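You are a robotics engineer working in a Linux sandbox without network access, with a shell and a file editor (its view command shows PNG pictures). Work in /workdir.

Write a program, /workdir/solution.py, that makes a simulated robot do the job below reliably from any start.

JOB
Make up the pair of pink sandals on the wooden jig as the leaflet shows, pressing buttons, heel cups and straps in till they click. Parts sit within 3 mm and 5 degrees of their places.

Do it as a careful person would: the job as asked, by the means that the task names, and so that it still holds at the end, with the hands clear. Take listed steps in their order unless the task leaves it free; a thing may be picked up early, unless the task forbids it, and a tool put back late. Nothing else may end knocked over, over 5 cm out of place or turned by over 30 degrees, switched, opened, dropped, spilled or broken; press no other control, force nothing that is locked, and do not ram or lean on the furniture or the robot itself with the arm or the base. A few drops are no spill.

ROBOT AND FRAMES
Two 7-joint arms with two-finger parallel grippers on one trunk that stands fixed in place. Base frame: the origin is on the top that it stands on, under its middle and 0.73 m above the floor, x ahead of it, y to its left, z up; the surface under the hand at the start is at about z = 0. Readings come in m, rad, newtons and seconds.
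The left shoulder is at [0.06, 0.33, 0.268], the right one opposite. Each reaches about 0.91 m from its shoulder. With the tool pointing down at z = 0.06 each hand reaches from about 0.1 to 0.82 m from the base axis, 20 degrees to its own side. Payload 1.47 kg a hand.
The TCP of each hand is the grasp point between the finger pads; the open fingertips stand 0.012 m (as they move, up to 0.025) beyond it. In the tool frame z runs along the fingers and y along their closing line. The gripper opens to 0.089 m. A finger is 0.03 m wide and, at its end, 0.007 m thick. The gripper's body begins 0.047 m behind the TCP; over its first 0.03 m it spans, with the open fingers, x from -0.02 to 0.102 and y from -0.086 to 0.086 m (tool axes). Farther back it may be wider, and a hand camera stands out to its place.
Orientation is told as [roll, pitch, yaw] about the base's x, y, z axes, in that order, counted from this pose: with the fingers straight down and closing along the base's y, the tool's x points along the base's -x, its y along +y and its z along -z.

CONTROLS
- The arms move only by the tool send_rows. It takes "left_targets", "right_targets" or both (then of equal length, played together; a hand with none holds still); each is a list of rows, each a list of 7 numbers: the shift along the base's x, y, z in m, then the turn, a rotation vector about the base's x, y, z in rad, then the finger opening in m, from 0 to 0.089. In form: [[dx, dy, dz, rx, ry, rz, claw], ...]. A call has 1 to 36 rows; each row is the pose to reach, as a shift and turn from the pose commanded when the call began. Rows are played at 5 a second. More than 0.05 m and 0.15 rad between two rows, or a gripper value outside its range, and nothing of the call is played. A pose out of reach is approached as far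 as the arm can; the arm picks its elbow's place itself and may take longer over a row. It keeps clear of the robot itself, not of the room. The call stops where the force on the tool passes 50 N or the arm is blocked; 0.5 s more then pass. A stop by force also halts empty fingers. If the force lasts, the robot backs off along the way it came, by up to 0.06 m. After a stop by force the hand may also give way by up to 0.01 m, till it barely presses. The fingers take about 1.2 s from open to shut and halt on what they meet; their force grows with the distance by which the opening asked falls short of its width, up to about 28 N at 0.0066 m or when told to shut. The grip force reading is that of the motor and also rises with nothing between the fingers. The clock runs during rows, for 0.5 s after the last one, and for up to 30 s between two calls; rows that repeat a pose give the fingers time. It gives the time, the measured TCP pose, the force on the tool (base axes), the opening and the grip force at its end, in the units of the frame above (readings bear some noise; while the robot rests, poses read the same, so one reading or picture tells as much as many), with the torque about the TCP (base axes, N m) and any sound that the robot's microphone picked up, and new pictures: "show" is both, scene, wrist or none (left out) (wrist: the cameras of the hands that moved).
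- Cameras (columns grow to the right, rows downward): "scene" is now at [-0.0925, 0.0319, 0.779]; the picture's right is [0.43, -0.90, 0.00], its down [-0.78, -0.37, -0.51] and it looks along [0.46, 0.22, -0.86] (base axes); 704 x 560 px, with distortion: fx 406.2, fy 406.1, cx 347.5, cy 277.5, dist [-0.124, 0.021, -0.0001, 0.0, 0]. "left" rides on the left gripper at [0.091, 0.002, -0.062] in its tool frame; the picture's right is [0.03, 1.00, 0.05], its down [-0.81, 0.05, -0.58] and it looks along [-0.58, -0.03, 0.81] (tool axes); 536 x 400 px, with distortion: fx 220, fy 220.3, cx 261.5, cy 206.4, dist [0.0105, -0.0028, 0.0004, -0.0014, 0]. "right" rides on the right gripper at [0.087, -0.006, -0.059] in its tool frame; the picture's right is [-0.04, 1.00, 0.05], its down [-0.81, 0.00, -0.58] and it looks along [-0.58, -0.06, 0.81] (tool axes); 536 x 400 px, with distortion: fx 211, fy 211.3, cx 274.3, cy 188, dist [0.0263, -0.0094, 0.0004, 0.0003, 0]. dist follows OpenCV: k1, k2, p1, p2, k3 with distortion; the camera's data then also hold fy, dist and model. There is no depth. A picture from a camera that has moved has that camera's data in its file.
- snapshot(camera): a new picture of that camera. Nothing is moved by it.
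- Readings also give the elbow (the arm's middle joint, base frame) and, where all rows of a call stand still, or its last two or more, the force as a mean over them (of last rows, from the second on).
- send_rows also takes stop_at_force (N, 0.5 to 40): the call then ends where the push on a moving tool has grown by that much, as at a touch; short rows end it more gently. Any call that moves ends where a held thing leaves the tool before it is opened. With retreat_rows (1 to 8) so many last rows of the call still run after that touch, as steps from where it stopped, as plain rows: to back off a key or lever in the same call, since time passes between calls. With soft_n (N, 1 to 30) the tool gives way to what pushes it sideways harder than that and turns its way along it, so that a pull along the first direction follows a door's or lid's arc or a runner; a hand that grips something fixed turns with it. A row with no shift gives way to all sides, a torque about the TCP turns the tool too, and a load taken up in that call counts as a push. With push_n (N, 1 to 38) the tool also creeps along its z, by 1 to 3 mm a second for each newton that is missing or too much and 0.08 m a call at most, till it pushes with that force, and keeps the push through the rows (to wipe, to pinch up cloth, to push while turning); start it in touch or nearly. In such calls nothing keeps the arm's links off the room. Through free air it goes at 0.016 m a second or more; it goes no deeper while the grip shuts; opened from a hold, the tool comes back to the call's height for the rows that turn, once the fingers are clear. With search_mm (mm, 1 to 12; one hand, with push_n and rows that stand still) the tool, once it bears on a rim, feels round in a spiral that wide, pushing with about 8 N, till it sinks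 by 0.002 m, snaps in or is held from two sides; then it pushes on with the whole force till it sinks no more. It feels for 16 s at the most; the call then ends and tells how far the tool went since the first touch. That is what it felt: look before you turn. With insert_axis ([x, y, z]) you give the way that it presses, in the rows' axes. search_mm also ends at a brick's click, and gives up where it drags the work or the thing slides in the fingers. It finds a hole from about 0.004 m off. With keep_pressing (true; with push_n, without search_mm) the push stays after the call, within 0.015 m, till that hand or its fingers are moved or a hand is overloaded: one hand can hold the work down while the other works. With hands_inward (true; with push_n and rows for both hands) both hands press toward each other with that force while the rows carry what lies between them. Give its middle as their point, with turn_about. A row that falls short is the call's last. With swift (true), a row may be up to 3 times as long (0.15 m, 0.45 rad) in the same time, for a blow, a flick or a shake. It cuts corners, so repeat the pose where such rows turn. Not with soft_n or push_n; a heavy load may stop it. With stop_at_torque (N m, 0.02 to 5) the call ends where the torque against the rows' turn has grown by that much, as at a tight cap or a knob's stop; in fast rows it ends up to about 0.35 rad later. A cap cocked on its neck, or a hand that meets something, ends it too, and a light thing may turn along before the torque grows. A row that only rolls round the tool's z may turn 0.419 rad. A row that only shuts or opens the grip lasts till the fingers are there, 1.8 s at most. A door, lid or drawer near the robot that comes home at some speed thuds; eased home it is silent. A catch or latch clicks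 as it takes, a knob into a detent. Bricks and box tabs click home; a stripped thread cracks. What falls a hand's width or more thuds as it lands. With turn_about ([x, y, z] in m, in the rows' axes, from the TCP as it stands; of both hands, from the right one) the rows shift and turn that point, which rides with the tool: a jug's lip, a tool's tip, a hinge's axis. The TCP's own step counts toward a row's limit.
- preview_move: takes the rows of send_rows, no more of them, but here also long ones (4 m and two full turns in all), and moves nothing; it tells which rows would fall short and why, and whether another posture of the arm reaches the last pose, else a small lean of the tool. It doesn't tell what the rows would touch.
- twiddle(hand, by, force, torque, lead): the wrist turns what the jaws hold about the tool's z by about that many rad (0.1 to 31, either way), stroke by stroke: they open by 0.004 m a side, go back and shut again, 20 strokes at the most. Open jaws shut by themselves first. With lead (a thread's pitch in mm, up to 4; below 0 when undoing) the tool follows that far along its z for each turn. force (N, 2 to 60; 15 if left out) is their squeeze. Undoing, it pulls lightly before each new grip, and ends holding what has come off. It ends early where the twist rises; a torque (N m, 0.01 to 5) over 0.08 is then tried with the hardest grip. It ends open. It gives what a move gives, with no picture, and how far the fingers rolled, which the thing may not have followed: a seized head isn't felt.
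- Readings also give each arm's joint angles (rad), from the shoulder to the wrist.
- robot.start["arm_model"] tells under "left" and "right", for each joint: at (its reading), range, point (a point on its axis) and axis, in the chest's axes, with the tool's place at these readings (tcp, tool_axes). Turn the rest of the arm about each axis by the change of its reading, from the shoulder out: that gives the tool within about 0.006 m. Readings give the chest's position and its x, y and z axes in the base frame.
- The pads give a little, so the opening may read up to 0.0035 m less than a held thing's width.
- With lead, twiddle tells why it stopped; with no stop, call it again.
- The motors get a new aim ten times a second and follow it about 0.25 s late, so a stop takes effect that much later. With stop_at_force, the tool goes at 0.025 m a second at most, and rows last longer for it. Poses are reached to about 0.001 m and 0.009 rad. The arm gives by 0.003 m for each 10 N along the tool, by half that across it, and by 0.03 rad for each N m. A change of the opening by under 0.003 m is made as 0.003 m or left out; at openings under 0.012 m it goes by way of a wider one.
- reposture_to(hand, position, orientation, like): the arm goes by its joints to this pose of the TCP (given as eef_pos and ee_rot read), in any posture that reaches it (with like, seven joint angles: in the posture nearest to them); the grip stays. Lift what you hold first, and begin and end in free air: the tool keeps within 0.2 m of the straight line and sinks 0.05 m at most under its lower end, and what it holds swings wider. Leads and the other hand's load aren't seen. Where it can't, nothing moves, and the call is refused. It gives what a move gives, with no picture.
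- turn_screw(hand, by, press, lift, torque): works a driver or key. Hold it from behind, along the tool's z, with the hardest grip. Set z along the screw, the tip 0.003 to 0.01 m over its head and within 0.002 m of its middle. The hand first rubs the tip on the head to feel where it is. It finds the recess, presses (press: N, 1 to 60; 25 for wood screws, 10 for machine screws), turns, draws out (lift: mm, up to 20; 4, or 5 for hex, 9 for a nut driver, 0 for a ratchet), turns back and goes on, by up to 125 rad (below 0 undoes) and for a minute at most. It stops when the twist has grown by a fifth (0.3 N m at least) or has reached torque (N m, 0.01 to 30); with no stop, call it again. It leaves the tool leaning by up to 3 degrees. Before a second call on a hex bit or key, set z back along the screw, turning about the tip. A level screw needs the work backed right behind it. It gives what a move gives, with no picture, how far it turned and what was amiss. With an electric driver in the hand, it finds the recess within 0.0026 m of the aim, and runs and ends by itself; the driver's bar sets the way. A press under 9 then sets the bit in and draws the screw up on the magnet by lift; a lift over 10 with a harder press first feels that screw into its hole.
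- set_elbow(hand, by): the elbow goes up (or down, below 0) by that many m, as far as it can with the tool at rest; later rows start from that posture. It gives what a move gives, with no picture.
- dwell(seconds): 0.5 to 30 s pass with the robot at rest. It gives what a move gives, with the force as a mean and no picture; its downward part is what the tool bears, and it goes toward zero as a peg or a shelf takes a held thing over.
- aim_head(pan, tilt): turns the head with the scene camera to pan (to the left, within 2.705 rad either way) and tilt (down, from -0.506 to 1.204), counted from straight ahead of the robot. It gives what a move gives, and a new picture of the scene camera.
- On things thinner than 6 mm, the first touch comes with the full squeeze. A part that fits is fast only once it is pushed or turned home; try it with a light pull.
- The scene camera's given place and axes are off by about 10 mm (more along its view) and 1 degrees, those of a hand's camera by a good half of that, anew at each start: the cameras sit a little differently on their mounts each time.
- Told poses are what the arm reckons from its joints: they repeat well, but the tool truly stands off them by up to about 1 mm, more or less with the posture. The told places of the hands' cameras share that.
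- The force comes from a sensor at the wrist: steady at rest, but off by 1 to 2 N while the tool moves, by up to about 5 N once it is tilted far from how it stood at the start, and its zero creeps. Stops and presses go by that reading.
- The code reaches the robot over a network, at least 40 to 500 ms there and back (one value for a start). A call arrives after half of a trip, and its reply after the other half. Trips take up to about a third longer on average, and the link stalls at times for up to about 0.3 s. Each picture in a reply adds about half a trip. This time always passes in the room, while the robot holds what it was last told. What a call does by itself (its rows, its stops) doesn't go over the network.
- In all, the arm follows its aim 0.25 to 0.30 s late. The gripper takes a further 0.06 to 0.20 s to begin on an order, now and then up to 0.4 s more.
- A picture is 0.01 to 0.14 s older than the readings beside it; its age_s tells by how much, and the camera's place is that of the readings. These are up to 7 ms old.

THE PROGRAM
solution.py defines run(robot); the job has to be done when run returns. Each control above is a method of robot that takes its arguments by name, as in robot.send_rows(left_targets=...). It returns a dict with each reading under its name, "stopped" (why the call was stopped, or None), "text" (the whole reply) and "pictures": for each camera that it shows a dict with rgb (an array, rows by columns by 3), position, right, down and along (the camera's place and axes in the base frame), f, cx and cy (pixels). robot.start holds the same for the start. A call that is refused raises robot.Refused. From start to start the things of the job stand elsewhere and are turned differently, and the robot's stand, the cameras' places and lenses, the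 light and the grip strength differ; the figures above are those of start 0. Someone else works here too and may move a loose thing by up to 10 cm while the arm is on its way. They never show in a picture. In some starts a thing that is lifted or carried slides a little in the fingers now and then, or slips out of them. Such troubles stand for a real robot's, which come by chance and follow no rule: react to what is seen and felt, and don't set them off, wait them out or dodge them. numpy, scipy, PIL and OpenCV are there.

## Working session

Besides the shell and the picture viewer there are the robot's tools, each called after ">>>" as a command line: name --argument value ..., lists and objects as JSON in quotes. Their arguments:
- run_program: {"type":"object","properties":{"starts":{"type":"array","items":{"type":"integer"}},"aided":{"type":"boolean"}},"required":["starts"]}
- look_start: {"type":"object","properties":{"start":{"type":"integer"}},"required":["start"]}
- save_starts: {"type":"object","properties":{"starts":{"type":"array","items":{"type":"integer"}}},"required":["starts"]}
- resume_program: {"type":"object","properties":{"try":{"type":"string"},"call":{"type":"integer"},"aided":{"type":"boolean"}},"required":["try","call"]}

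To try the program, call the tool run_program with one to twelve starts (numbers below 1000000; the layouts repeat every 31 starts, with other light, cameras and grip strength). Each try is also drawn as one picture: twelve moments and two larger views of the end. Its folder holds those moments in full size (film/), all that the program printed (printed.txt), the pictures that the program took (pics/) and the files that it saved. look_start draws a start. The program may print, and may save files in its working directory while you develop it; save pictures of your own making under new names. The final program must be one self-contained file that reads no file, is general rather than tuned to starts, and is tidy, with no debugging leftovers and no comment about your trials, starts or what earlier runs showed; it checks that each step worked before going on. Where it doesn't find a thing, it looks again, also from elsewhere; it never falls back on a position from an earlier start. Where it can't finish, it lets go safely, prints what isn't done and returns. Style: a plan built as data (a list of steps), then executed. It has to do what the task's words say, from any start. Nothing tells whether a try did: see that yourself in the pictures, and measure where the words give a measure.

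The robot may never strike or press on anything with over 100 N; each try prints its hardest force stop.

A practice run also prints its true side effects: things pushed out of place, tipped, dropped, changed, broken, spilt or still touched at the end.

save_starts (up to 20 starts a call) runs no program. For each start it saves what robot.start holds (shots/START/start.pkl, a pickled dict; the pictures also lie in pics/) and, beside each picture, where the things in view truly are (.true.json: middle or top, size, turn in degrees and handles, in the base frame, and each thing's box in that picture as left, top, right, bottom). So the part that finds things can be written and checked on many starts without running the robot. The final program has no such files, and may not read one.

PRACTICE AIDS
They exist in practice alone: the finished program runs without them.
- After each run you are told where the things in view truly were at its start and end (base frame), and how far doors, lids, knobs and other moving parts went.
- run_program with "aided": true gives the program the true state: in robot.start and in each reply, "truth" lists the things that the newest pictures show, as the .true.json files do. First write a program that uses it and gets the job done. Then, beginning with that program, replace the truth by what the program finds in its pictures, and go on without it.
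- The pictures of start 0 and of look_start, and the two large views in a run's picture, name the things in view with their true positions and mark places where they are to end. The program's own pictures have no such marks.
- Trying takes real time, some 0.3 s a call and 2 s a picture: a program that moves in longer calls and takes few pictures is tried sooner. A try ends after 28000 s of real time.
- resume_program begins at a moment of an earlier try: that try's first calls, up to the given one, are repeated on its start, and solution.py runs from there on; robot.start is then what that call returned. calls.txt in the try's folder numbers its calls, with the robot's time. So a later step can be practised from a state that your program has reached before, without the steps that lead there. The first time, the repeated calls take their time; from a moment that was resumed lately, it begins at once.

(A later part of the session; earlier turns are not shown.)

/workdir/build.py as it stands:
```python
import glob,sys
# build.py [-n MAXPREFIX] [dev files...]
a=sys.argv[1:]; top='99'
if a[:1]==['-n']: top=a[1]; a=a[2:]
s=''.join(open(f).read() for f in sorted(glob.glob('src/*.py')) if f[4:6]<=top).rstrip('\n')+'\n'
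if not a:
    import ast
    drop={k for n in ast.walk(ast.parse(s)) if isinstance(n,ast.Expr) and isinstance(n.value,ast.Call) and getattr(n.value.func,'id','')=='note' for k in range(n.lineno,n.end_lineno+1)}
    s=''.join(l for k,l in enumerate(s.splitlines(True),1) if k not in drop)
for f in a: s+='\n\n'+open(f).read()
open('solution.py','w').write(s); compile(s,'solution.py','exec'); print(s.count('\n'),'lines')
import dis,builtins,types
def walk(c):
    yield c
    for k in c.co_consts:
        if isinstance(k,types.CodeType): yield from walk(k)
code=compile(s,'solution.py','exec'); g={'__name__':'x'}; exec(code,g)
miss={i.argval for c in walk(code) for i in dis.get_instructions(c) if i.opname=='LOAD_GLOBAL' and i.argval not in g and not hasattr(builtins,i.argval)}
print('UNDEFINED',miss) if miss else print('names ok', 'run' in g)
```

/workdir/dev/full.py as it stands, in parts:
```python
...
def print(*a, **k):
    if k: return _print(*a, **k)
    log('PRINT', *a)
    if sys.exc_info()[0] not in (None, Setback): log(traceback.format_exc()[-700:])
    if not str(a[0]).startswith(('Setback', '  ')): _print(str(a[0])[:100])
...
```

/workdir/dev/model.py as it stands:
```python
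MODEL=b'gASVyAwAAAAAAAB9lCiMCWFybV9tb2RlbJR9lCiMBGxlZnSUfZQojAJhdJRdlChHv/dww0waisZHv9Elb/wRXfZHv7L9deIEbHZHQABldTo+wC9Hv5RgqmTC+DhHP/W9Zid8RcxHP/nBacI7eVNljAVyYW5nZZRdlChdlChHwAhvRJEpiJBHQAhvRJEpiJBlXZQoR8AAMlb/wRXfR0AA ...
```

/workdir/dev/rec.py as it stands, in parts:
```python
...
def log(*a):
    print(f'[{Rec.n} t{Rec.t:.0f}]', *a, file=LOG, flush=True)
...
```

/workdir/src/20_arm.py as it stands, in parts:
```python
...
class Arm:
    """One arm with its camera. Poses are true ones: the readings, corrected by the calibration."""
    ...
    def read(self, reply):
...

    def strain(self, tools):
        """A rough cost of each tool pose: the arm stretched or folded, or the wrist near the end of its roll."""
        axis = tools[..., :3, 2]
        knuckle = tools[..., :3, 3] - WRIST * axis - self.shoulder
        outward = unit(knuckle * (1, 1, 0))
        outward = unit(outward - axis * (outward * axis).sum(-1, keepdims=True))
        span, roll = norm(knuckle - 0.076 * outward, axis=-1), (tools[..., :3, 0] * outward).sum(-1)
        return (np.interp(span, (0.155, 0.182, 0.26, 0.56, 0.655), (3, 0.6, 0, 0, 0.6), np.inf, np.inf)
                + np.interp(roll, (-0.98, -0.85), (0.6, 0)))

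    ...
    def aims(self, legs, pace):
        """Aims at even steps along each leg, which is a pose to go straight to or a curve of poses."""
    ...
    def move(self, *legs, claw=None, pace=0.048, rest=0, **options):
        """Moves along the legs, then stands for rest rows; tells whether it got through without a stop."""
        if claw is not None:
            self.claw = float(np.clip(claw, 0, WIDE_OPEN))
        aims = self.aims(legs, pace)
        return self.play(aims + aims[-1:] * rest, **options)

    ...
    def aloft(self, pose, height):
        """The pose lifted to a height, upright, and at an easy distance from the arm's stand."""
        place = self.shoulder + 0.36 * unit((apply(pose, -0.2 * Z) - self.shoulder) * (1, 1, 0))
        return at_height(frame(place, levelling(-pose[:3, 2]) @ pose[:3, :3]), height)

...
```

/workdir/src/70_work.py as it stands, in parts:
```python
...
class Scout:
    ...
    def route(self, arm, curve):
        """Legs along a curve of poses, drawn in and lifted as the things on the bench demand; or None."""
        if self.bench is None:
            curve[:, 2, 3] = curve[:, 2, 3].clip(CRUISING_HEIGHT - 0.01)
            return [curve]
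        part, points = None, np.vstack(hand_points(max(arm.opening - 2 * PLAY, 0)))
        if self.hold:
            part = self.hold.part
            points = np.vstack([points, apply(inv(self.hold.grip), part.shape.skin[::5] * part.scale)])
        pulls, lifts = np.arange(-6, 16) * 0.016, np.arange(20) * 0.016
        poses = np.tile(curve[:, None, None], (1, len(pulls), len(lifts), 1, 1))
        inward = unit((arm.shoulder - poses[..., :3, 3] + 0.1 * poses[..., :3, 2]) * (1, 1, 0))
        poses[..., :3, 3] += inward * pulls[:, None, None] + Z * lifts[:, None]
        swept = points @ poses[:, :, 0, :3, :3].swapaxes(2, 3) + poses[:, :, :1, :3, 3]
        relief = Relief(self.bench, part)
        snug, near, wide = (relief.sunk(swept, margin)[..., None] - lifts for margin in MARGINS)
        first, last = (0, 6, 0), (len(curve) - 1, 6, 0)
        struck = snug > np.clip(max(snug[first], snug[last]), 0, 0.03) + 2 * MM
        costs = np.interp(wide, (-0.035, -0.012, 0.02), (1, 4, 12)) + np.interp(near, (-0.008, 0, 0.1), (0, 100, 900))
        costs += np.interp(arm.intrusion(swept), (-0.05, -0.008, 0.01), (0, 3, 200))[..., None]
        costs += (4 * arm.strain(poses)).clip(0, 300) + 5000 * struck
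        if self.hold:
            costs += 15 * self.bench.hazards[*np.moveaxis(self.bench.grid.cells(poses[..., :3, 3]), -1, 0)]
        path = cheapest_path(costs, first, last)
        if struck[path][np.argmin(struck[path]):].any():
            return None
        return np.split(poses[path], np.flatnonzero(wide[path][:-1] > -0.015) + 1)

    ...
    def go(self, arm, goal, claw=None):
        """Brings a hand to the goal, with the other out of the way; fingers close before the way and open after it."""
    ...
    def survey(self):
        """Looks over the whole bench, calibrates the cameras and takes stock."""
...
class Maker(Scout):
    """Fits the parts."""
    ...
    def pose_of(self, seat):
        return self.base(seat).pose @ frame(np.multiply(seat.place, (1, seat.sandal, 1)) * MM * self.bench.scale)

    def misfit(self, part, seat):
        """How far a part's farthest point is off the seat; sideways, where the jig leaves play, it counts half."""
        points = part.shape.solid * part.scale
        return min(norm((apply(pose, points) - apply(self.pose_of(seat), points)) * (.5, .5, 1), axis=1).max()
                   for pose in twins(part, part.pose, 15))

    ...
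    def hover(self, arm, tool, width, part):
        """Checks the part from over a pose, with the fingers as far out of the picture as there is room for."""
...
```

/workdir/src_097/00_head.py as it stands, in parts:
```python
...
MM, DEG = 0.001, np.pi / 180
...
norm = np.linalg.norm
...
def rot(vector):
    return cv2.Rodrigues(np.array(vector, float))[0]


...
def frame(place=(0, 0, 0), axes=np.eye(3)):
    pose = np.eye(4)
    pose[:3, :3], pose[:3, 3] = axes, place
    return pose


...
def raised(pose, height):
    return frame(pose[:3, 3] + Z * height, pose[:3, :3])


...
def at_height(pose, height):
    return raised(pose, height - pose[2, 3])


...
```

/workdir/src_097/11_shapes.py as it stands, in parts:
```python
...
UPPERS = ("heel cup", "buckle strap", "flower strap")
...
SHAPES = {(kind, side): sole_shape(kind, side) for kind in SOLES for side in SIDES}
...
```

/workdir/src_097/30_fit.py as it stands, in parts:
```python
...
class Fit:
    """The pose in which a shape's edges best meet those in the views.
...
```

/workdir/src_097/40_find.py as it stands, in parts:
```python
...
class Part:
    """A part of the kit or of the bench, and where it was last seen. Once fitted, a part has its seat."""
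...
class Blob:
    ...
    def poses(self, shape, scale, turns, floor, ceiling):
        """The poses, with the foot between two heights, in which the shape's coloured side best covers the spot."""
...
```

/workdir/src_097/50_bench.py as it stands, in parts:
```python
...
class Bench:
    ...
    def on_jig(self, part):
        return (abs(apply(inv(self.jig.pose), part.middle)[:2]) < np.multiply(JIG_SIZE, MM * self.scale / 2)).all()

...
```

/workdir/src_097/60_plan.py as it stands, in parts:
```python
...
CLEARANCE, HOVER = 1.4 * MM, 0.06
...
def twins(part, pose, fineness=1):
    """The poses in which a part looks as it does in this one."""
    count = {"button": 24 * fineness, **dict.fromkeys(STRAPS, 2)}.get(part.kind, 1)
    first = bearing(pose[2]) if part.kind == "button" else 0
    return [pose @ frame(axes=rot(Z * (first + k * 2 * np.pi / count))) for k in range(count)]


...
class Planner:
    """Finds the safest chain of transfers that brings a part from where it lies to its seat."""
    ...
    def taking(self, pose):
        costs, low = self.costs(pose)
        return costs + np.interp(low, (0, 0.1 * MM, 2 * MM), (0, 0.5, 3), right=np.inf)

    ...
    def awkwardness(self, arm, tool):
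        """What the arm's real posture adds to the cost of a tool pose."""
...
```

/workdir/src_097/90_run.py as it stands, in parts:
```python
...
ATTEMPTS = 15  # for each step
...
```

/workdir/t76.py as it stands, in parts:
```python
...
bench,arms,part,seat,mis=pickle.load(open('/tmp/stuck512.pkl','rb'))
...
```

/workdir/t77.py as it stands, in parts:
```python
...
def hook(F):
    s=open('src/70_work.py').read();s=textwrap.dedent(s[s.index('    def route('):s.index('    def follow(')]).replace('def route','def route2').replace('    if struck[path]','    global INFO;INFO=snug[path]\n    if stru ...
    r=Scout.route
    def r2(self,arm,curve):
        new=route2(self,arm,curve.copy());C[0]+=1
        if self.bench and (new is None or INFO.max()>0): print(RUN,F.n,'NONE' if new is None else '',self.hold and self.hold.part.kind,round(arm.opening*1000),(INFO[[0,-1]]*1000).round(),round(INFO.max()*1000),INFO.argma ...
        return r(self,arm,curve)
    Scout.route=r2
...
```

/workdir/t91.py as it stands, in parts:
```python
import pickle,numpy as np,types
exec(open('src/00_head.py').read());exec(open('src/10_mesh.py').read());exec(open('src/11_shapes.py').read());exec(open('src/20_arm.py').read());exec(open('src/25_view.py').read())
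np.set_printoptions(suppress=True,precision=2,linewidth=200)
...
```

```bash
cd /workdir; python - <<'E'
def sub(f,a,b):
    s=open(f).read(); assert s.count(a)==1,(f,a,s.count(a)); open(f,'w').write(s.replace(a,b))
A,W='src/20_arm.py','src/70_work.py'
sub(A,'''    def strain(self, tools):
        """A rough cost of each tool pose: the arm stretched or folded, or the wrist near the end of its roll."""
''','''    def extents(self, tools):
        """For each tool pose, the span from the shoulder to the wrist, and the cosine of the wrist's roll."""
''')
sub(A,'''        span, roll = norm(knuckle - 0.076 * outward, axis=-1), (tools[..., :3, 0] * outward).sum(-1)
''','''        return norm(knuckle - 0.076 * outward, axis=-1), (tools[..., :3, 0] * outward).sum(-1)

    def strain(self, tools):
        """A rough cost of each tool pose: the arm stretched or folded, or the wrist near the end of its roll."""
        span, roll = self.extents(tools)
''')
sub(W,'''        if self.hold:
            costs += 15''','''        spans = arm.extents(poses)[0]
        costs += np.interp(spans - max(spans[first], spans[last], 0.63), (0.002, 0.008), (0, 40))
        if self.hold:
            costs += 15''')
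E
cat > dev/far.py <<'E'
_extents, _cruise, OLD = Arm.extents, Arm.cruise, [False]
def extents(self, tools):
    s, r = _extents(self, tools)
    return (s * 0 if OLD[0] and sys._getframe(1).f_code.co_name == 'route' else s), r
def cruise(self, legs, pace):
    span = _extents(self, np.array(self.aims(legs, pace)))[0].max()
    ok = _cruise(self, legs, pace)
    if span > .62: log('@@   span', round(span, 4), 'j4', self.joints[3], self.pose[:3, 3])
    return ok
Arm.extents, Arm.cruise = extents, cruise
def _run(robot):
    m = Maker(robot); m.survey(); b = m.bench
    far = sorted((p for p in b.parts if p.kind in UPPERS), key=lambda p: -min(norm((p.middle - a.shoulder)[:2]) for a in m.arms))[:2]
    for p in far:
        pl = Planner(b, m.arms, p, []); opts = []
        for pose in twins(p, p.pose):
            c = pl.taking(pose)
            for k, g in np.argwhere(np.isfinite(c)):
                tool = pose @ pl.grips.poses[g]; opts.append((_extents(m.arms[k], raised(tool, HOVER))[0], k, tool, pl.grips.widths[g]))
        opts.sort(key=lambda o: -o[0])
        o = next((o for o in opts if np.isfinite(pl.awkwardness(m.arms[o[1]], o[2]))), None)
        if not o: log('@@ none', p.kind); continue
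        span, k, tool, width = o
        for OLD[0] in (False, True):
            log('@@', p.kind, p.middle, 'old' if OLD[0] else 'new', round(span, 4))
            try: m.hover(m.arms[k], tool, width, p); m.go(m.arms[k], m.arms[k].aloft(tool, .3))
            except Setback as e: log('@@ SETBACK', e)
E
python build.py dev/rec.py dev/full.py dev/far.py
```

```text
2326 lines
names ok True
```

>>> resume_program --try "098_start263" --call 0

```text
refused: call: 1 to 1689 in that try
```

```bash
cd /workdir; grep -E '@@|Traceback|Error' $(ls -d runs/*_start263 | tail -1)/log.txt
```

```text
grep: runs/102_start263/log.txt: No such file or directory
```

>>> run_program --starts '[263,265,256]' --aided true

```text
start 263: the program ran to its end; ended at 228 s after 129 calls; force stops 0; side effects: none; picture: runs/103_start263/film.png
truly, at the start (base frame, m): left black outsole middle [0.372, 0.558, 0.017], turned -6.0 degrees; left cork midsole middle [0.4, 0.769, 0.005], turned -5.0 degrees; left cream footbed middle [0.237, -0.007, 0.003], turned -13.0 degrees; right black outsole middle [0.289, 0.228, 0.017], turned -12.0 degrees; right cork midsole middle [0.368, 0.678, 0.005], turned 167.0 degrees; right cream footbed middle [0.329, 0.121, 0.003], turned 0.0 degrees; teal cushion button middle [0.154, 0.5, 0.003], turned -151.0 degrees; teal cushion button middle [0.179, 0.352, 0.003], turned -172.0 degrees; pink heel cup middle [0.531, 0.547, 0.024], turned -8.0 degrees; pink buckle strap middle [0.723, 0.626, 0.008], turned -29.0 degrees; pink flower strap middle [0.56, 0.726, 0.024], turned -8.0 degrees; teal cushion button middle [0.282, 0.512, 0.003], turned -80.0 degrees; teal cushion button middle [0.185, 0.159, 0.003],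 turned -179.0 degrees; pink heel cup middle [0.584, 0.079, 0.02], turned 54.0 degrees; pink buckle strap middle [0.445, -0.093, 0.008], turned 149.0 degrees; pink flower strap middle [0.596, -0.045, 0.008], turned 76.0 degrees
truly, at the end (base frame, m): left black outsole middle [0.372, 0.558, 0.017], turned -6.0 degrees; left cork midsole middle [0.4, 0.769, 0.005], turned -5.0 degrees; left cream footbed middle [0.237, -0.007, 0.003], turned -13.0 degrees; right black outsole middle [0.289, 0.228, 0.017], turned -12.0 degrees; right cork midsole middle [0.368, 0.678, 0.005], turned 167.0 degrees; right cream footbed middle [0.329, 0.121, 0.003], turned 0.0 degrees; teal cushion button middle [0.154, 0.5, 0.003], turned -151.0 degrees; teal cushion button middle [0.179, 0.352, 0.003], turned -172.0 degrees; pink heel cup middle [0.531, 0.547, 0.024], turned -8.0 degrees; pink buckle strap middle [0.723, 0.626, 0.008], turned -29.0 degrees; pink flower strap middle [0.56, 0.726, 0.024], turned -8.0 degrees; teal cushion button middle [0.282, 0.512, 0.003], turned -80.0 degrees; teal cushion button middle [0.185, 0.159, 0.003], turned -179.0 degrees; pink heel cup middle [0.584, 0.079, 0.02], turned 54.0 degrees; pink buckle strap middle [0.445, -0.093, 0.008], turned 149.0 degrees; pink flower strap middle [0.596, -0.045, 0.008], turned 76.0 degrees

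start 265: the program ran to its end; ended at 113 s after 98 calls; force stops 0; side effects: none; picture: runs/103_start265/film.png
truly, at the start (base frame, m): left black outsole middle [0.448, 0.567, 0.017], turned -8.0 degrees; left cork midsole middle [0.507, 0.767, 0.006], turned 168.0 degrees; left cream footbed middle [0.391, 0.67, 0.004], turned 4.0 degrees; right black outsole middle [0.384, 0.213, 0.017], turned -15.0 degrees; right cork midsole middle [0.37, 0.115, 0.006], turned -18.0 degrees; right cream footbed middle [0.255, 0.011, 0.004], turned -5.0 degrees; teal cushion button middle [0.245, 0.344, 0.004], turned -2.0 degrees; teal cushion button middle [0.268, 0.566, 0.004], turned 29.0 degrees; pink heel cup middle [0.603, 0.561, 0.024], turned -11.0 degrees; pink buckle strap middle [0.752, 0.612, 0.008], turned -27.0 degrees; pink flower strap middle [0.771, 0.707, 0.009], turned -82.0 degrees; teal cushion button middle [0.32, 0.408, 0.004], turned -120.0 degrees; teal cushion button middle [0.237, 0.439, 0.004], turned 74.0 degrees; pink heel cup middle [0.659, -0.004, 0.02], turned -1.0 degrees; pink buckle strap middle [0.677, 0.087, 0.008], turned 152.0 degrees; pink flower strap middle [0.143, 0.198, 0.009], turned -124.0 degrees
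truly, at the end (base frame, m): left black outsole middle [0.448, 0.567, 0.017], turned -8.0 degrees; left cork midsole middle [0.507, 0.767, 0.006], turned 168.0 degrees; left cream footbed middle [0.391, 0.67, 0.004], turned 4.0 degrees; right black outsole middle [0.384, 0.213, 0.017], turned -15.0 degrees; right cork midsole middle [0.37, 0.115, 0.006], turned -18.0 degrees; right cream footbed middle [0.255, 0.011, 0.004], turned -5.0 degrees; teal cushion button middle [0.245, 0.344, 0.004], turned -2.0 degrees; teal cushion button middle [0.268, 0.566, 0.004], turned 29.0 degrees; pink heel cup middle [0.603, 0.561, 0.024], turned -11.0 degrees; pink buckle strap middle [0.752, 0.612, 0.008], turned -27.0 degrees; pink flower strap middle [0.771, 0.707, 0.009], turned -82.0 degrees; teal cushion button middle [0.32, 0.408, 0.004], turned -120.0 degrees; teal cushion button middle [0.237, 0.439, 0.004], turned 74.0 degrees; pink heel cup middle [0.659, -0.004, 0.02], turned -1.0 degrees; pink buckle strap middle [0.677, 0.087, 0.008], turned 152.0 degrees; pink flower strap middle [0.143, 0.198, 0.009], turned -124.0 degrees

start 256: the program ran to its end; ended at 198 s after 126 calls; force stops 0; side effects: none; picture: runs/103_start256/film.png
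truly, at the start (base frame, m): left black outsole middle [0.273, 0.434, 0.019], turned 24.0 degrees; left cork midsole middle [0.407, 0.552, 0.007], turned -11.0 degrees; left cream footbed middle [0.241, -0.106, 0.005], turned -178.0 degrees; right black outsole middle [0.369, 0.101, 0.019], turned -17.0 degrees; right cork midsole middle [0.355, -0.009, 0.007], turned -10.0 degrees; right cream footbed middle [0.404, 0.663, 0.005], turned 157.0 degrees; teal cushion button middle [0.519, 0.407, 0.005], turned 88.0 degrees; teal cushion button middle [0.41, 0.414, 0.005], turned 122.0 degrees; pink heel cup middle [0.577, 0.431, 0.026], turned -11.0 degrees; pink buckle strap middle [0.794, 0.536, 0.01], turned 2.0 degrees; pink flower strap middle [0.711, 0.519, 0.01], turned 173.0 degrees; teal cushion button middle [0.215, 0.26, 0.005], turned 99.0 degrees; teal cushion button middle [0.294, 0.343, 0.005], turned 169.0 degrees; pink heel cup middle [0.506, 0.06, 0.026], turned -11.0 degrees; pink buckle strap middle [0.546, -0.056, 0.027], turned -18.0 degrees; pink flower strap middle [0.606, -0.147, 0.01], turned 72.0 degrees
truly, at the end (base frame, m): left black outsole middle [0.273, 0.434, 0.019], turned 24.0 degrees; left cork midsole middle [0.407, 0.552, 0.007], turned -11.0 degrees; left cream footbed middle [0.241, -0.106, 0.005], turned -178.0 degrees; right black outsole middle [0.369, 0.101, 0.019], turned -17.0 degrees; right cork midsole middle [0.355, -0.009, 0.007], turned -10.0 degrees; right cream footbed middle [0.404, 0.663, 0.005], turned 157.0 degrees; teal cushion button middle [0.519, 0.407, 0.005], turned 88.0 degrees; teal cushion button middle [0.41, 0.414, 0.005], turned 122.0 degrees; pink heel cup middle [0.577, 0.431, 0.026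], turned -11.0 degrees; pink buckle strap middle [0.794, 0.536, 0.01], turned 2.0 degrees; pink flower strap middle [0.711, 0.519, 0.01], turned 173.0 degrees; teal cushion button middle [0.215, 0.26, 0.005], turned 99.0 degrees; teal cushion button middle [0.294, 0.343, 0.005], turned 169.0 degrees; pink heel cup middle [0.506, 0.06, 0.026], turned -11.0 degrees; pink buckle strap middle [0.546, -0.056, 0.027], turned -18.0 degrees; pink flower strap middle [0.606, -0.147, 0.01], turned 72.0 degrees
```

```bash
cd /workdir; for s in 263 265 256; do grep -E '@@|Traceback|Error' $(ls -d runs/*_start$s | tail -1)/log.txt; done
cat > dev/s260.py <<'E'
def _init(s, robot):
    start = dict(pickle.loads(__import__('base64').b64decode(MODEL)))
    r = robot.dwell(seconds=0.5)
    pics = {h: robot.snapshot(camera=h)['pictures'][h] for h in ('left', 'right')}
    robot.start = {**start, **r, 'pictures': pics, 'arm_model': robot.start.get('arm_model', start['arm_model'])}
    _init0(s, robot)
    s.busy = min(s.arms, key=lambda a: a.pose[2, 3]); s.busy.move(raised(s.busy.pose, 0.1), pace=.012); s.busy.move(at_height(s.busy.pose, .3)); s.busy = None
    s.survey(); b = s.bench
    log([(p.kind, p.side, round(p.score, 2), b.on_jig(p)) for p in b.parts])
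    b.parts[:] = [p for p in b.parts if p.kind not in ('outsole', 'midsole')]
    for step in PLAN[:4]:
        class F: pose = s.pose_of(step.seat); scale = b.scale; score = 1; count = 100
        p = Part(step.seat.kind, step.seat.sandal, F); p.seat = step.seat; b.parts.append(p)
    for k in (4, 5, 6, 8):
        seat = PLAN[k].seat
        p = min((p for p in b.parts if p.kind == seat.kind), key=lambda p: norm(p.pose[:3, 3] - s.pose_of(seat)[:3, 3]))
        log('##### misfit', seat.kind, s.misfit(p, seat) * 1000); p.seat, p.home = seat, k == 6
_init0 = Maker.__init__; Maker.__init__ = _init
PLAN = PLAN[:10]; ATTEMPTS = 5
def find_jig(views, *a):
    fit = max((Fit(views, SHAPES['jig', 0], frame((.3665, .058, -.0093), rot(Z * 4 * DEG)), s, (.003, .003, .001, .001, .001, .03, .01)) for s in (.96, .98, 1, 1.02, 1.04)), key=lambda f: f.score)
    log('jig', fit.score, fit.scale, fit.pose[:3, 3] * 1000); return Part('jig', 0, fit)
E
python build.py dev/rec.py dev/full.py dev/model.py dev/s260.py
```

```text
[68 t114] @@   span 0.642 j4 0.644 [0.7  0.66 0.14]
[110 t166] @@ buckle strap [0.72 0.63 0.01] new 0.6418
[113 t202] @@   span 0.6423 j4 0.672 [0.72 0.63 0.09]
[116 t206] @@   span 0.6414 j4 2.222 [0.38 0.5  0.3 ]
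[116 t206] @@ buckle strap [0.72 0.62 0.01] old 0.6418
[118 t210] @@   span 0.6416 j4 0.632 [0.71 0.63 0.09]
[121 t215] @@   span 0.6432 j4 2.225 [0.38 0.5  0.3 ]
[121 t215] @@ flower strap [0.56 0.73 0.02] new 0.6435
[123 t219] @@   span 0.6435 j4 0.607 [0.56 0.76 0.1 ]
[126 t223] @@ flower strap [0.56 0.73 0.02] old 0.6435
[128 t227] @@   span 0.6434 j4 0.607 [0.56 0.76 0.1 ]
[129 t227] @@ SETBACK the flower strap wasn't where it was expected
[98 t113] @@ none flower strap
[98 t113] @@ none buckle strap
[105 t137] @@ buckle strap [0.8  0.54 0.01] new 0.6408
[107 t170] @@   span 0.6403 j4 0.684 [0.79 0.54 0.08]
[110 t174] @@   span 0.6208 j4 2.217 [0.4  0.45 0.3 ]
[110 t174] @@ buckle strap [0.79 0.54 0.01] old 0.6408
[112 t178] @@   span 0.6409 j4 0.625 [0.79 0.54 0.09]
[115 t182] @@   span 0.6241 j4 2.213 [0.4  0.45 0.3 ]
[115 t182] @@ flower strap [0.71 0.52 0.01] new 0.6383
[118 t187] @@   span 0.6383 j4 0.749 [0.72 0.52 0.1 ]
[121 t190] @@ flower strap [0.71 0.52 0.01] old 0.6383
[123 t194] @@   span 0.6383 j4 0.716 [0.73 0.52 0.1 ]
2324 lines
names ok True
```

>>> resume_program --try "098_start260" --call 508 --aided true

```text
start 260: the program ran to its end; ended at 994 s after 301 calls; force stops 0; side effects: none; picture: runs/104_start260/film.png
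truly, at the start (base frame, m): left black outsole middle [0.297, 0.235, 0.008], turned 4.0 degrees; left cork midsole middle [0.22, 0.317, -0.003], turned 26.0 degrees; left cream footbed middle [0.252, 0.438, -0.005], turned 5.0 degrees; right black outsole middle [0.305, -0.113, 0.008], turned -13.0 degrees; right cork midsole middle [0.315, -0.229, -0.003], turned 28.0 degrees; right cream footbed middle [0.233, -0.347, -0.005], turned -12.0 degrees; teal cushion button middle [0.136, 0.196, -0.005], turned 27.0 degrees; teal cushion button middle [0.103, 0.054, -0.005], turned -72.0 degrees; pink heel cup middle [0.434, 0.257, 0.015], turned 4.0 degrees; pink buckle strap middle [0.561, 0.427, 0.0], turned -120.0 degrees; pink flower strap middle [0.515, 0.354, 0.0], turned -51.0 degrees; teal cushion button middle [0.162, -0.036, -0.005], turned 145.0 degrees; teal cushion button middle [0.087, -0.027, -0.005], turned 81.0 degrees; pink heel cup middle [0.575, -0.184, 0.011], turned 128.0 degrees; pink buckle strap middle [0.491, -0.381, 0.0], turned -144.0 degrees; pink flower strap middle [0.657, -0.298, 0.0], turned 82.0 degrees
truly, at the end (base frame, m): left black outsole middle [0.363, 0.115, 0.022], turned 5.0 degrees; left cork midsole middle [0.362, 0.115, 0.019], turned 5.0 degrees; left cream footbed middle [0.362, 0.115, 0.03], turned 5.0 degrees; right black outsole middle [0.371, 0.0, 0.022], turned 3.0 degrees; right cork midsole middle [0.37, -0.001, 0.019], turned 3.0 degrees; right cream footbed middle [0.37, -0.001, 0.03], turned 3.0 degrees; teal cushion button middle [0.306, 0.111, 0.04], turned 73.0 degrees; teal cushion button middle [0.215, -0.093, -0.005], turned 117.0 degrees; pink heel cup middle [0.434, 0.257, 0.015], turned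 4.0 degrees; pink buckle strap middle [0.561, 0.427, 0.0], turned -120.0 degrees; pink flower strap middle [0.515, 0.354, 0.0], turned -51.0 degrees; teal cushion button middle [0.162, -0.036, -0.005], turned 145.0 degrees; teal cushion button middle [0.38, 0.117, 0.04], turned -131.0 degrees; pink heel cup middle [0.575, -0.184, 0.011], turned 128.0 degrees; pink buckle strap middle [0.491, -0.381, 0.0], turned -144.0 degrees; pink flower strap middle [0.657, -0.298, 0.0], turned 82.0 degrees
Both sandals are made up.
```

```bash
cd /workdir && python build.py; grep -vE 'route' $(ls -d runs/*_start260 | tail -1)/log.txt | cut -c1-170 | head -60
```

```text
2224 lines
names ok True
[60 t681] jig 0.45600406675511146 0.9701138629144693 [367.23  58.07  -7.91]
[60 t681] stock -0.008 169.77 Counter({('outsole', 1): 1, ('midsole', 1): 1, ('midsole', -1): 1}) [('button', np.float64(0.58)), ('outsole', np.float64(0.49))]
[116 t767] jig 0.4030993016762703 0.9701335999731862 [367.61  57.35  -8.3 ]
[116 t767] stock -0.008 169.773 Counter({('outsole', 1): 1, ('midsole', 1): 1, ('midsole', -1): 1}) [('outsole', np.float64(0.47))]
[116 t767] [('footbed', -1, np.float64(0.82), np.True_), ('footbed', 1, np.float64(0.8), np.True_), ('heel cup', 0, np.float64(0.72), np.False_), ('buckle strap', 0, np.f
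[116 t767] ##### misfit footbed 1.8397654505575682
[116 t767] ##### misfit footbed 1.479089882553735
[116 t767] ##### misfit button 3.775752521576118
[116 t767] ##### misfit button 8.222890151752521
[116 t767] ===== press the button of the left sandal
[124 t811] dab 0
[125 t812] press [ 0.43 -1.68  2.95] [ 0.  -1.5 33.9]
[126 t813] PRINT Setback: the button didn't click
[151 t838] ! steady 4 0.775 [-2.28 -0.7   0.51  3.27  2.41 18.39]
[151 t838] ! located 1.82 vs truth [-0.48 -0.32  1.41] 0
[151 t838] ===== place the button of the left sandal
[151 t838] transfer button left True 1.148 [0.37 0.12 0.04] [0.38 0.12 0.03] 0.022 4.846 0.29
[155 t842] confirm button 0.547 29 [-0.24  0.87 -0.01 -0.31 -0.02  0.  ] vs truth [-0.47  0.39  0.83] 22
[159 t846] down [-0.33 -0.19 -0.57  3.14 -0.26 -1.34] [-0.9  0.4  0.6]
[161 t848] grip 22.313 22.0 [-1.1  0.6  1. ]
[164 t851] held button 0.34 0.428 [-0.7  -0.39 -0.17 -0.34  3.02  0.  ]
[167 t852] held button 0.285 0.439 [-0.67 -0.28 -0.17 -0.33  2.84  0.  ]
[167 t852] confirm footbed 0.84 243 [ 0.15  0.15  0.01  0.   -0.01  2.67] vs truth [-0.09 -0.05  0.7 ] 0
[169 t853] held button 0.287 0.555 [-0.74 -0.26 -0.19 -0.26  3.08 -0.  ]
[169 t853] confirm footbed 0.843 268 [ 0.11  0.   -0.01 -0.   -0.   -0.67] vs truth [ 0.02 -0.05  0.69] 0
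[173 t857]   > stopped in row 4 (left hand): the force on the tool changed by as much as was asked; the commanded pose now lies on the row's line, as far along as the too
[173 t857] push button 1.5 7.312 [-0.08  0.16  7.31] [-0.9  0.6  1. ]
[173 t857] ! miss button (0, 0)
[175 t858] held button 0.321 0.522 [-0.65 -0.07 -0.18 -0.18  2.59 -0.  ]
[175 t858] confirm footbed 0.832 267 [ 0.07 -0.23 -0.02 -0.    0.   -0.55] vs truth [ 0.09 -0.28  0.67] 0
[177 t860]   > stopped in row 4 (left hand): the force on the tool changed by as much as was asked; the commanded pose now lies on the row's line, as far along as the too
[177 t860] push button 1.5 6.817 [-0.9   0.09  6.82] [-1.1  0.5  0.9]
[177 t860] ! miss button (-1, 0)
[179 t861] held button 0.303 0.528 [-0.6  -0.2  -0.16 -0.14  2.34 -0.  ]
[179 t861] confirm footbed 0.836 269 [-0.05  0.05 -0.02 -0.01  0.    0.36] vs truth [ 0.04 -0.23  0.65] 0
[183 t865]   > stopped in row 3 (left hand): the force on the tool changed by as much as was asked; the commanded pose now lies on the row's line, as far along as the too
[183 t865] push button 1.5 7.425 [0.77 0.09 7.42] [-1.   0.5  0.9]
[183 t865] ! miss button (1, 0)
[185 t866] held button 0.382 0.554 [-0.74 -0.2  -0.2  -0.2   2.76  0.  ]
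[185 t866] confirm footbed 0.849 268 [-0.05  0.01 -0.01 -0.    0.   -0.49] vs truth [-0.01 -0.22  0.64] 0
[189 t870]   > stopped in row 3 (left hand): the force on the tool changed by as much as was asked; the commanded pose now lies on the row's line, as far along as the too
[189 t870] push button 1.5 7.58 [-0.19 -1.01  7.58] [-0.9  0.8  0.9]
[189 t870] ! miss button (0, -1)
[191 t871] held button 0.334 0.567 [-0.68 -0.09 -0.19 -0.07  2.5  -0.  ]
[191 t871] confirm footbed 0.842 271 [-0.02 -0.04 -0.01 -0.   -0.   -0.02] vs truth [-0.02 -0.26  0.62] 0
[196 t876]   > stopped in row 4 (left hand): the force on the tool changed by as much as was asked; the commanded pose now lies on the row's line, as far along as the too
[196 t876] push button 1.5 7.172 [-0.2   0.7   7.18] [-1.1  0.7  1.1]
[196 t876] ! miss button (0, 1)
[198 t876] held button 0.345 0.604 [-0.68 -0.22 -0.18 -0.31  2.68 -0.  ]
[198 t876] confirm footbed 0.838 269 [-0.17  0.06 -0.01 -0.01  0.    0.45] vs truth [-0.2  -0.2   0.61] 0
[201 t880]   > stopped in row 4 (left hand): the force on the tool changed by as much as was asked; the commanded pose now lies on the row's line, as far along as the too
[201 t880] push button 1.5 6.677 [-2.34  0.14  6.68] [-0.7  0.8  0.7]
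[201 t880] ! miss button (-2.2, 0)
[203 t880] held button 0.274 0.597 [-0.64 -0.04 -0.18 -0.16  2.42  0.  ]
[203 t880] confirm footbed 0.826 272 [ 0.14 -0.   -0.01 -0.   -0.   -0.56] vs truth [-0.05 -0.2   0.6 ] 0
[205 t883]   > stopped in row 4 (left hand): the force on the tool changed by as much as was asked; the commanded pose now lies on the row's line, as far along as the too
[205 t883] push button 1.5 7.491 [1.84 0.18 7.49] [-0.9  0.9  0.9]
[205 t883] ! miss button (2.2, 0)
[205 t883] PRINT Setback: the button didn't go onto its seat
[209 t887] held button 0.262 0.415 [-0.58 -0.37 -0.14 -0.14  2.16 -0.  ]
```

```bash
cd /workdir && ls | tail -50 && wc -l solution.py && awk 'length>120' solution.py | wc -l && ls runs 2>/dev/null | tail -5
```

```text
t51.py
t52.py
t53.py
t54.py
t55.py
t56.py
t57.py
t58.py
t59.py
t6.py
t60.py
t61.py
t62.py
t63.py
t64.py
t65.py
t66.py
t67.py
t68.py
t69.py
t7.py
t70.py
t71.py
t72.py
t73.py
t74.py
t75.py
t76.py
t77.py
t78.py
t79.py
t8.py
t80.py
t81.py
t82.py
t83.py
t84.py
t85.py
t86.py
t87.py
t88.py
t89.py
t9.py
t90.py
t91.py
t92.py
t93.py
t94.py
v
xlib.py
2224 solution.py
0
102_start263
103_start256
103_start263
103_start265
104_start260
```

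```bash
cd /workdir && cp solution.py /tmp/before.py && python build.py && cmp solution.py /tmp/before.py && cp solution.py final_105.py && rm -rf src_105 && cp -r src src_105 && python -c "import ast;ast.parse(open('solution.py').read());print('ok')" && grep -n "open(\|truth\|imwrite\|pickle" solution.py | head; head -40 solution.py
```

```text
2224 lines
names ok True
ok
"""Makes up the pair of pink sandals on the wooden jig.

The hand cameras are calibrated from a survey of the bench. Every part is then found by fitting its
shape to the pictures, measured again in the fingers, set on its seat, checked there and, if it
snaps, pressed till it clicks. A part that can't go straight to its seat, because it lies on its
side or beyond the reach of a hand, is first put down on a free spot and taken anew. After every
setback, and at the end, the sandal is checked as a whole and, if need be, set back between the pins.
"""
import functools
import itertools
from collections import Counter, namedtuple

import cv2
import numpy as np
from scipy import fft, ndimage, sparse
from scipy.spatial import KDTree
from scipy.spatial.transform import Rotation

MM, DEG = 0.001, np.pi / 180
X, Y, Z = np.eye(3)
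norm = np.linalg.norm


# ---------------------------------------------------------------- poses (4 x 4 matrices)

def rot(vector):
    return cv2.Rodrigues(np.array(vector, float))[0]


def rotvec(matrix):
    return Rotation.from_matrix(matrix[:3, :3]).as_rotvec()


def frame(place=(0, 0, 0), axes=np.eye(3)):
    pose = np.eye(4)
    pose[:3, :3], pose[:3, 3] = axes, place
    return pose


def inv(pose):
```

>>> run_program --starts '[266]'

```text
start 266: the program ran to its end; ended at 1563 s after 1207 calls; force stops 0; side effects: none; picture: runs/105_start266/film.png
truly, at the start (base frame, m): left black outsole middle [0.248, -0.066, 0.011], turned -173.0 degrees; left cork midsole middle [0.227, 0.412, -0.002], turned 8.0 degrees; left cream footbed middle [0.219, 0.515, -0.004], turned 4.0 degrees; right black outsole middle [0.226, 0.289, 0.011], turned 3.0 degrees; right cork midsole middle [0.313, -0.285, -0.002], turned -14.0 degrees; right cream footbed middle [0.192, -0.202, -0.004], turned -164.0 degrees; teal cushion button middle [0.123, 0.197, -0.003], turned 9.0 degrees; teal cushion button middle [0.027, 0.211, -0.003], turned -43.0 degrees; pink heel cup middle [0.475, 0.458, 0.013], turned 124.0 degrees; pink buckle strap middle [0.572, 0.519, 0.002], turned 110.0 degrees; pink flower strap middle [0.391, 0.514, 0.018], turned 7.0 degrees; teal cushion button middle [0.172, 0.003, -0.003], turned 171.0 degrees; teal cushion button middle [0.161, 0.152, -0.003], turned 130.0 degrees; pink heel cup middle [0.628, -0.196, 0.013], turned 68.0 degrees; pink buckle strap middle [0.379, -0.064, 0.002], turned -179.0 degrees; pink flower strap middle [0.623, -0.113, 0.002], turned 174.0 degrees
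truly, at the end (base frame, m): left black outsole middle [0.345, 0.198, 0.025], turned 7.0 degrees; left cork midsole middle [0.345, 0.198, 0.023], turned 7.0 degrees; left cream footbed middle [0.346, 0.198, 0.034], turned 7.0 degrees; right black outsole middle [0.359, 0.073, 0.025], turned 6.0 degrees; right cork midsole middle [0.359, 0.074, 0.023], turned 6.0 degrees; right cream footbed middle [0.36, 0.073, 0.034], turned 6.0 degrees; teal cushion button middle [0.364, 0.201, 0.044], turned 69.0 degrees; teal cushion button middle [0.284, 0.191, 0.044], turned 111.0 degrees; pink heel cup middle [0.285, 0.191, 0.053], turned 7.0 degrees; pink buckle strap middle [0.338, 0.2, 0.059], turned 7.0 degrees; pink flower strap middle [0.39, 0.203, 0.053], turned 7.0 degrees; teal cushion button middle [0.299, 0.066, 0.044], turned -113.0 degrees; teal cushion button middle [0.378, 0.075, 0.044], turned 76.0 degrees; pink heel cup middle [0.299, 0.066, 0.053], turned 6.0 degrees; pink buckle strap middle [0.353, 0.069, 0.059], turned 5.0 degrees; pink flower strap middle [0.404, 0.078, 0.053], turned 6.0 degrees
Setback: stopped in row 18 (right hand): the held thing left the tool; the commanded pose is now the measured one
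Setback: the button wasn't where it was expected
Setback: the heel cup wasn't where it was expected
Setback: it found no way there; nothing moved
Setback: stopped in row 5 (left hand): the held thing left the tool; the commanded pose is now the measured one
Setback: stopped in row 3 (left hand): the held thing left the tool; the commanded pose is now the measured one
Both sandals are made up.
```

View /workdir/runs/105_start266/film.png

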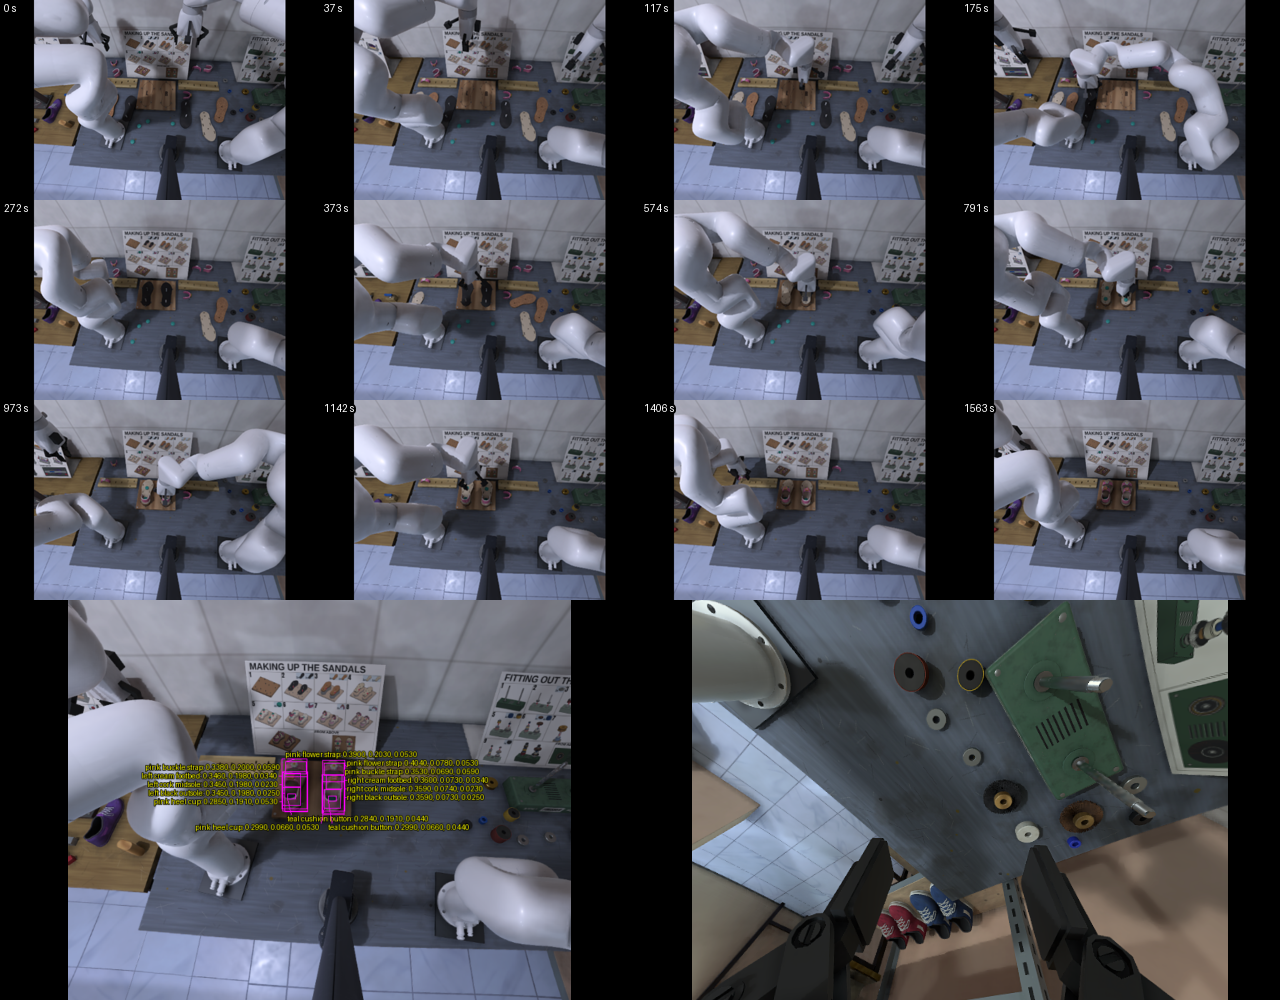

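```bash
cd /workdir && cat ends.py; echo ------; cat ends2.py; ls runs/105_start266
```

```text
import glob,sys,cv2,numpy as np
ims=[]
for r in sorted(glob.glob(f'runs/{sys.argv[1]}_*')):
    im=cv2.imread(sorted(glob.glob(r+'/pics/*.png'),key=lambda f:int(f.split('/')[-1].split('_')[0]))[-1])[:330]
    cv2.putText(im,r[-3:],(4,20),0,.7,(0,255,255),2);ims.append(im)
ims+=[ims[0]*0]*(-len(ims)%3)
cv2.imwrite('v/a.png',np.vstack([np.hstack(ims[i:i+3]) for i in range(0,len(ims),3)]))
------
import glob,sys,cv2,numpy as np
ims=[]
for r in sorted(glob.glob(f'runs/{sys.argv[1]}_*')):
    F=sorted(glob.glob(r+'/pics/*.png'),key=lambda f:int(f.split('/')[-1].split('_')[0]));best=(-1,)
    for f in F[len(F)*45//100:]:
        im=cv2.imread(f);b,g,rr=np.log(cv2.blur(im,(3,3))+10.).transpose(2,0,1)
        n,lab,st,c=cv2.connectedComponentsWithStats(((g-rr>.42)&(abs(b-g)<.22)).astype('u1'))
        ok=[k for k in range(1,n) if st[k,4]>60 and np.median((rr-b)[(cv2.dilate((lab==k).astype('u1'),np.ones((13,13)))>0)&(lab!=k)])>0.02]
        a=sorted(st[ok,4])[::-1]
        if len(a)>=4 and a[3]>best[0]: best=(a[3],im,f)
    im=cv2.resize(best[1],(402,300)) if best[0]>0 else np.zeros((300,402,3),'u1')
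    cv2.putText(im,r[-3:],(4,20),0,.7,(0,255,255),2);ims.append(im)
ims+=[ims[0]*0]*(-len(ims)%4)
cv2.imwrite('v/a.png',np.vstack([np.hstack(ims[i:i+4]) for i in range(0,len(ims),4)]))
calls.txt
film
film.png
pics
printed.txt
solution.py
```

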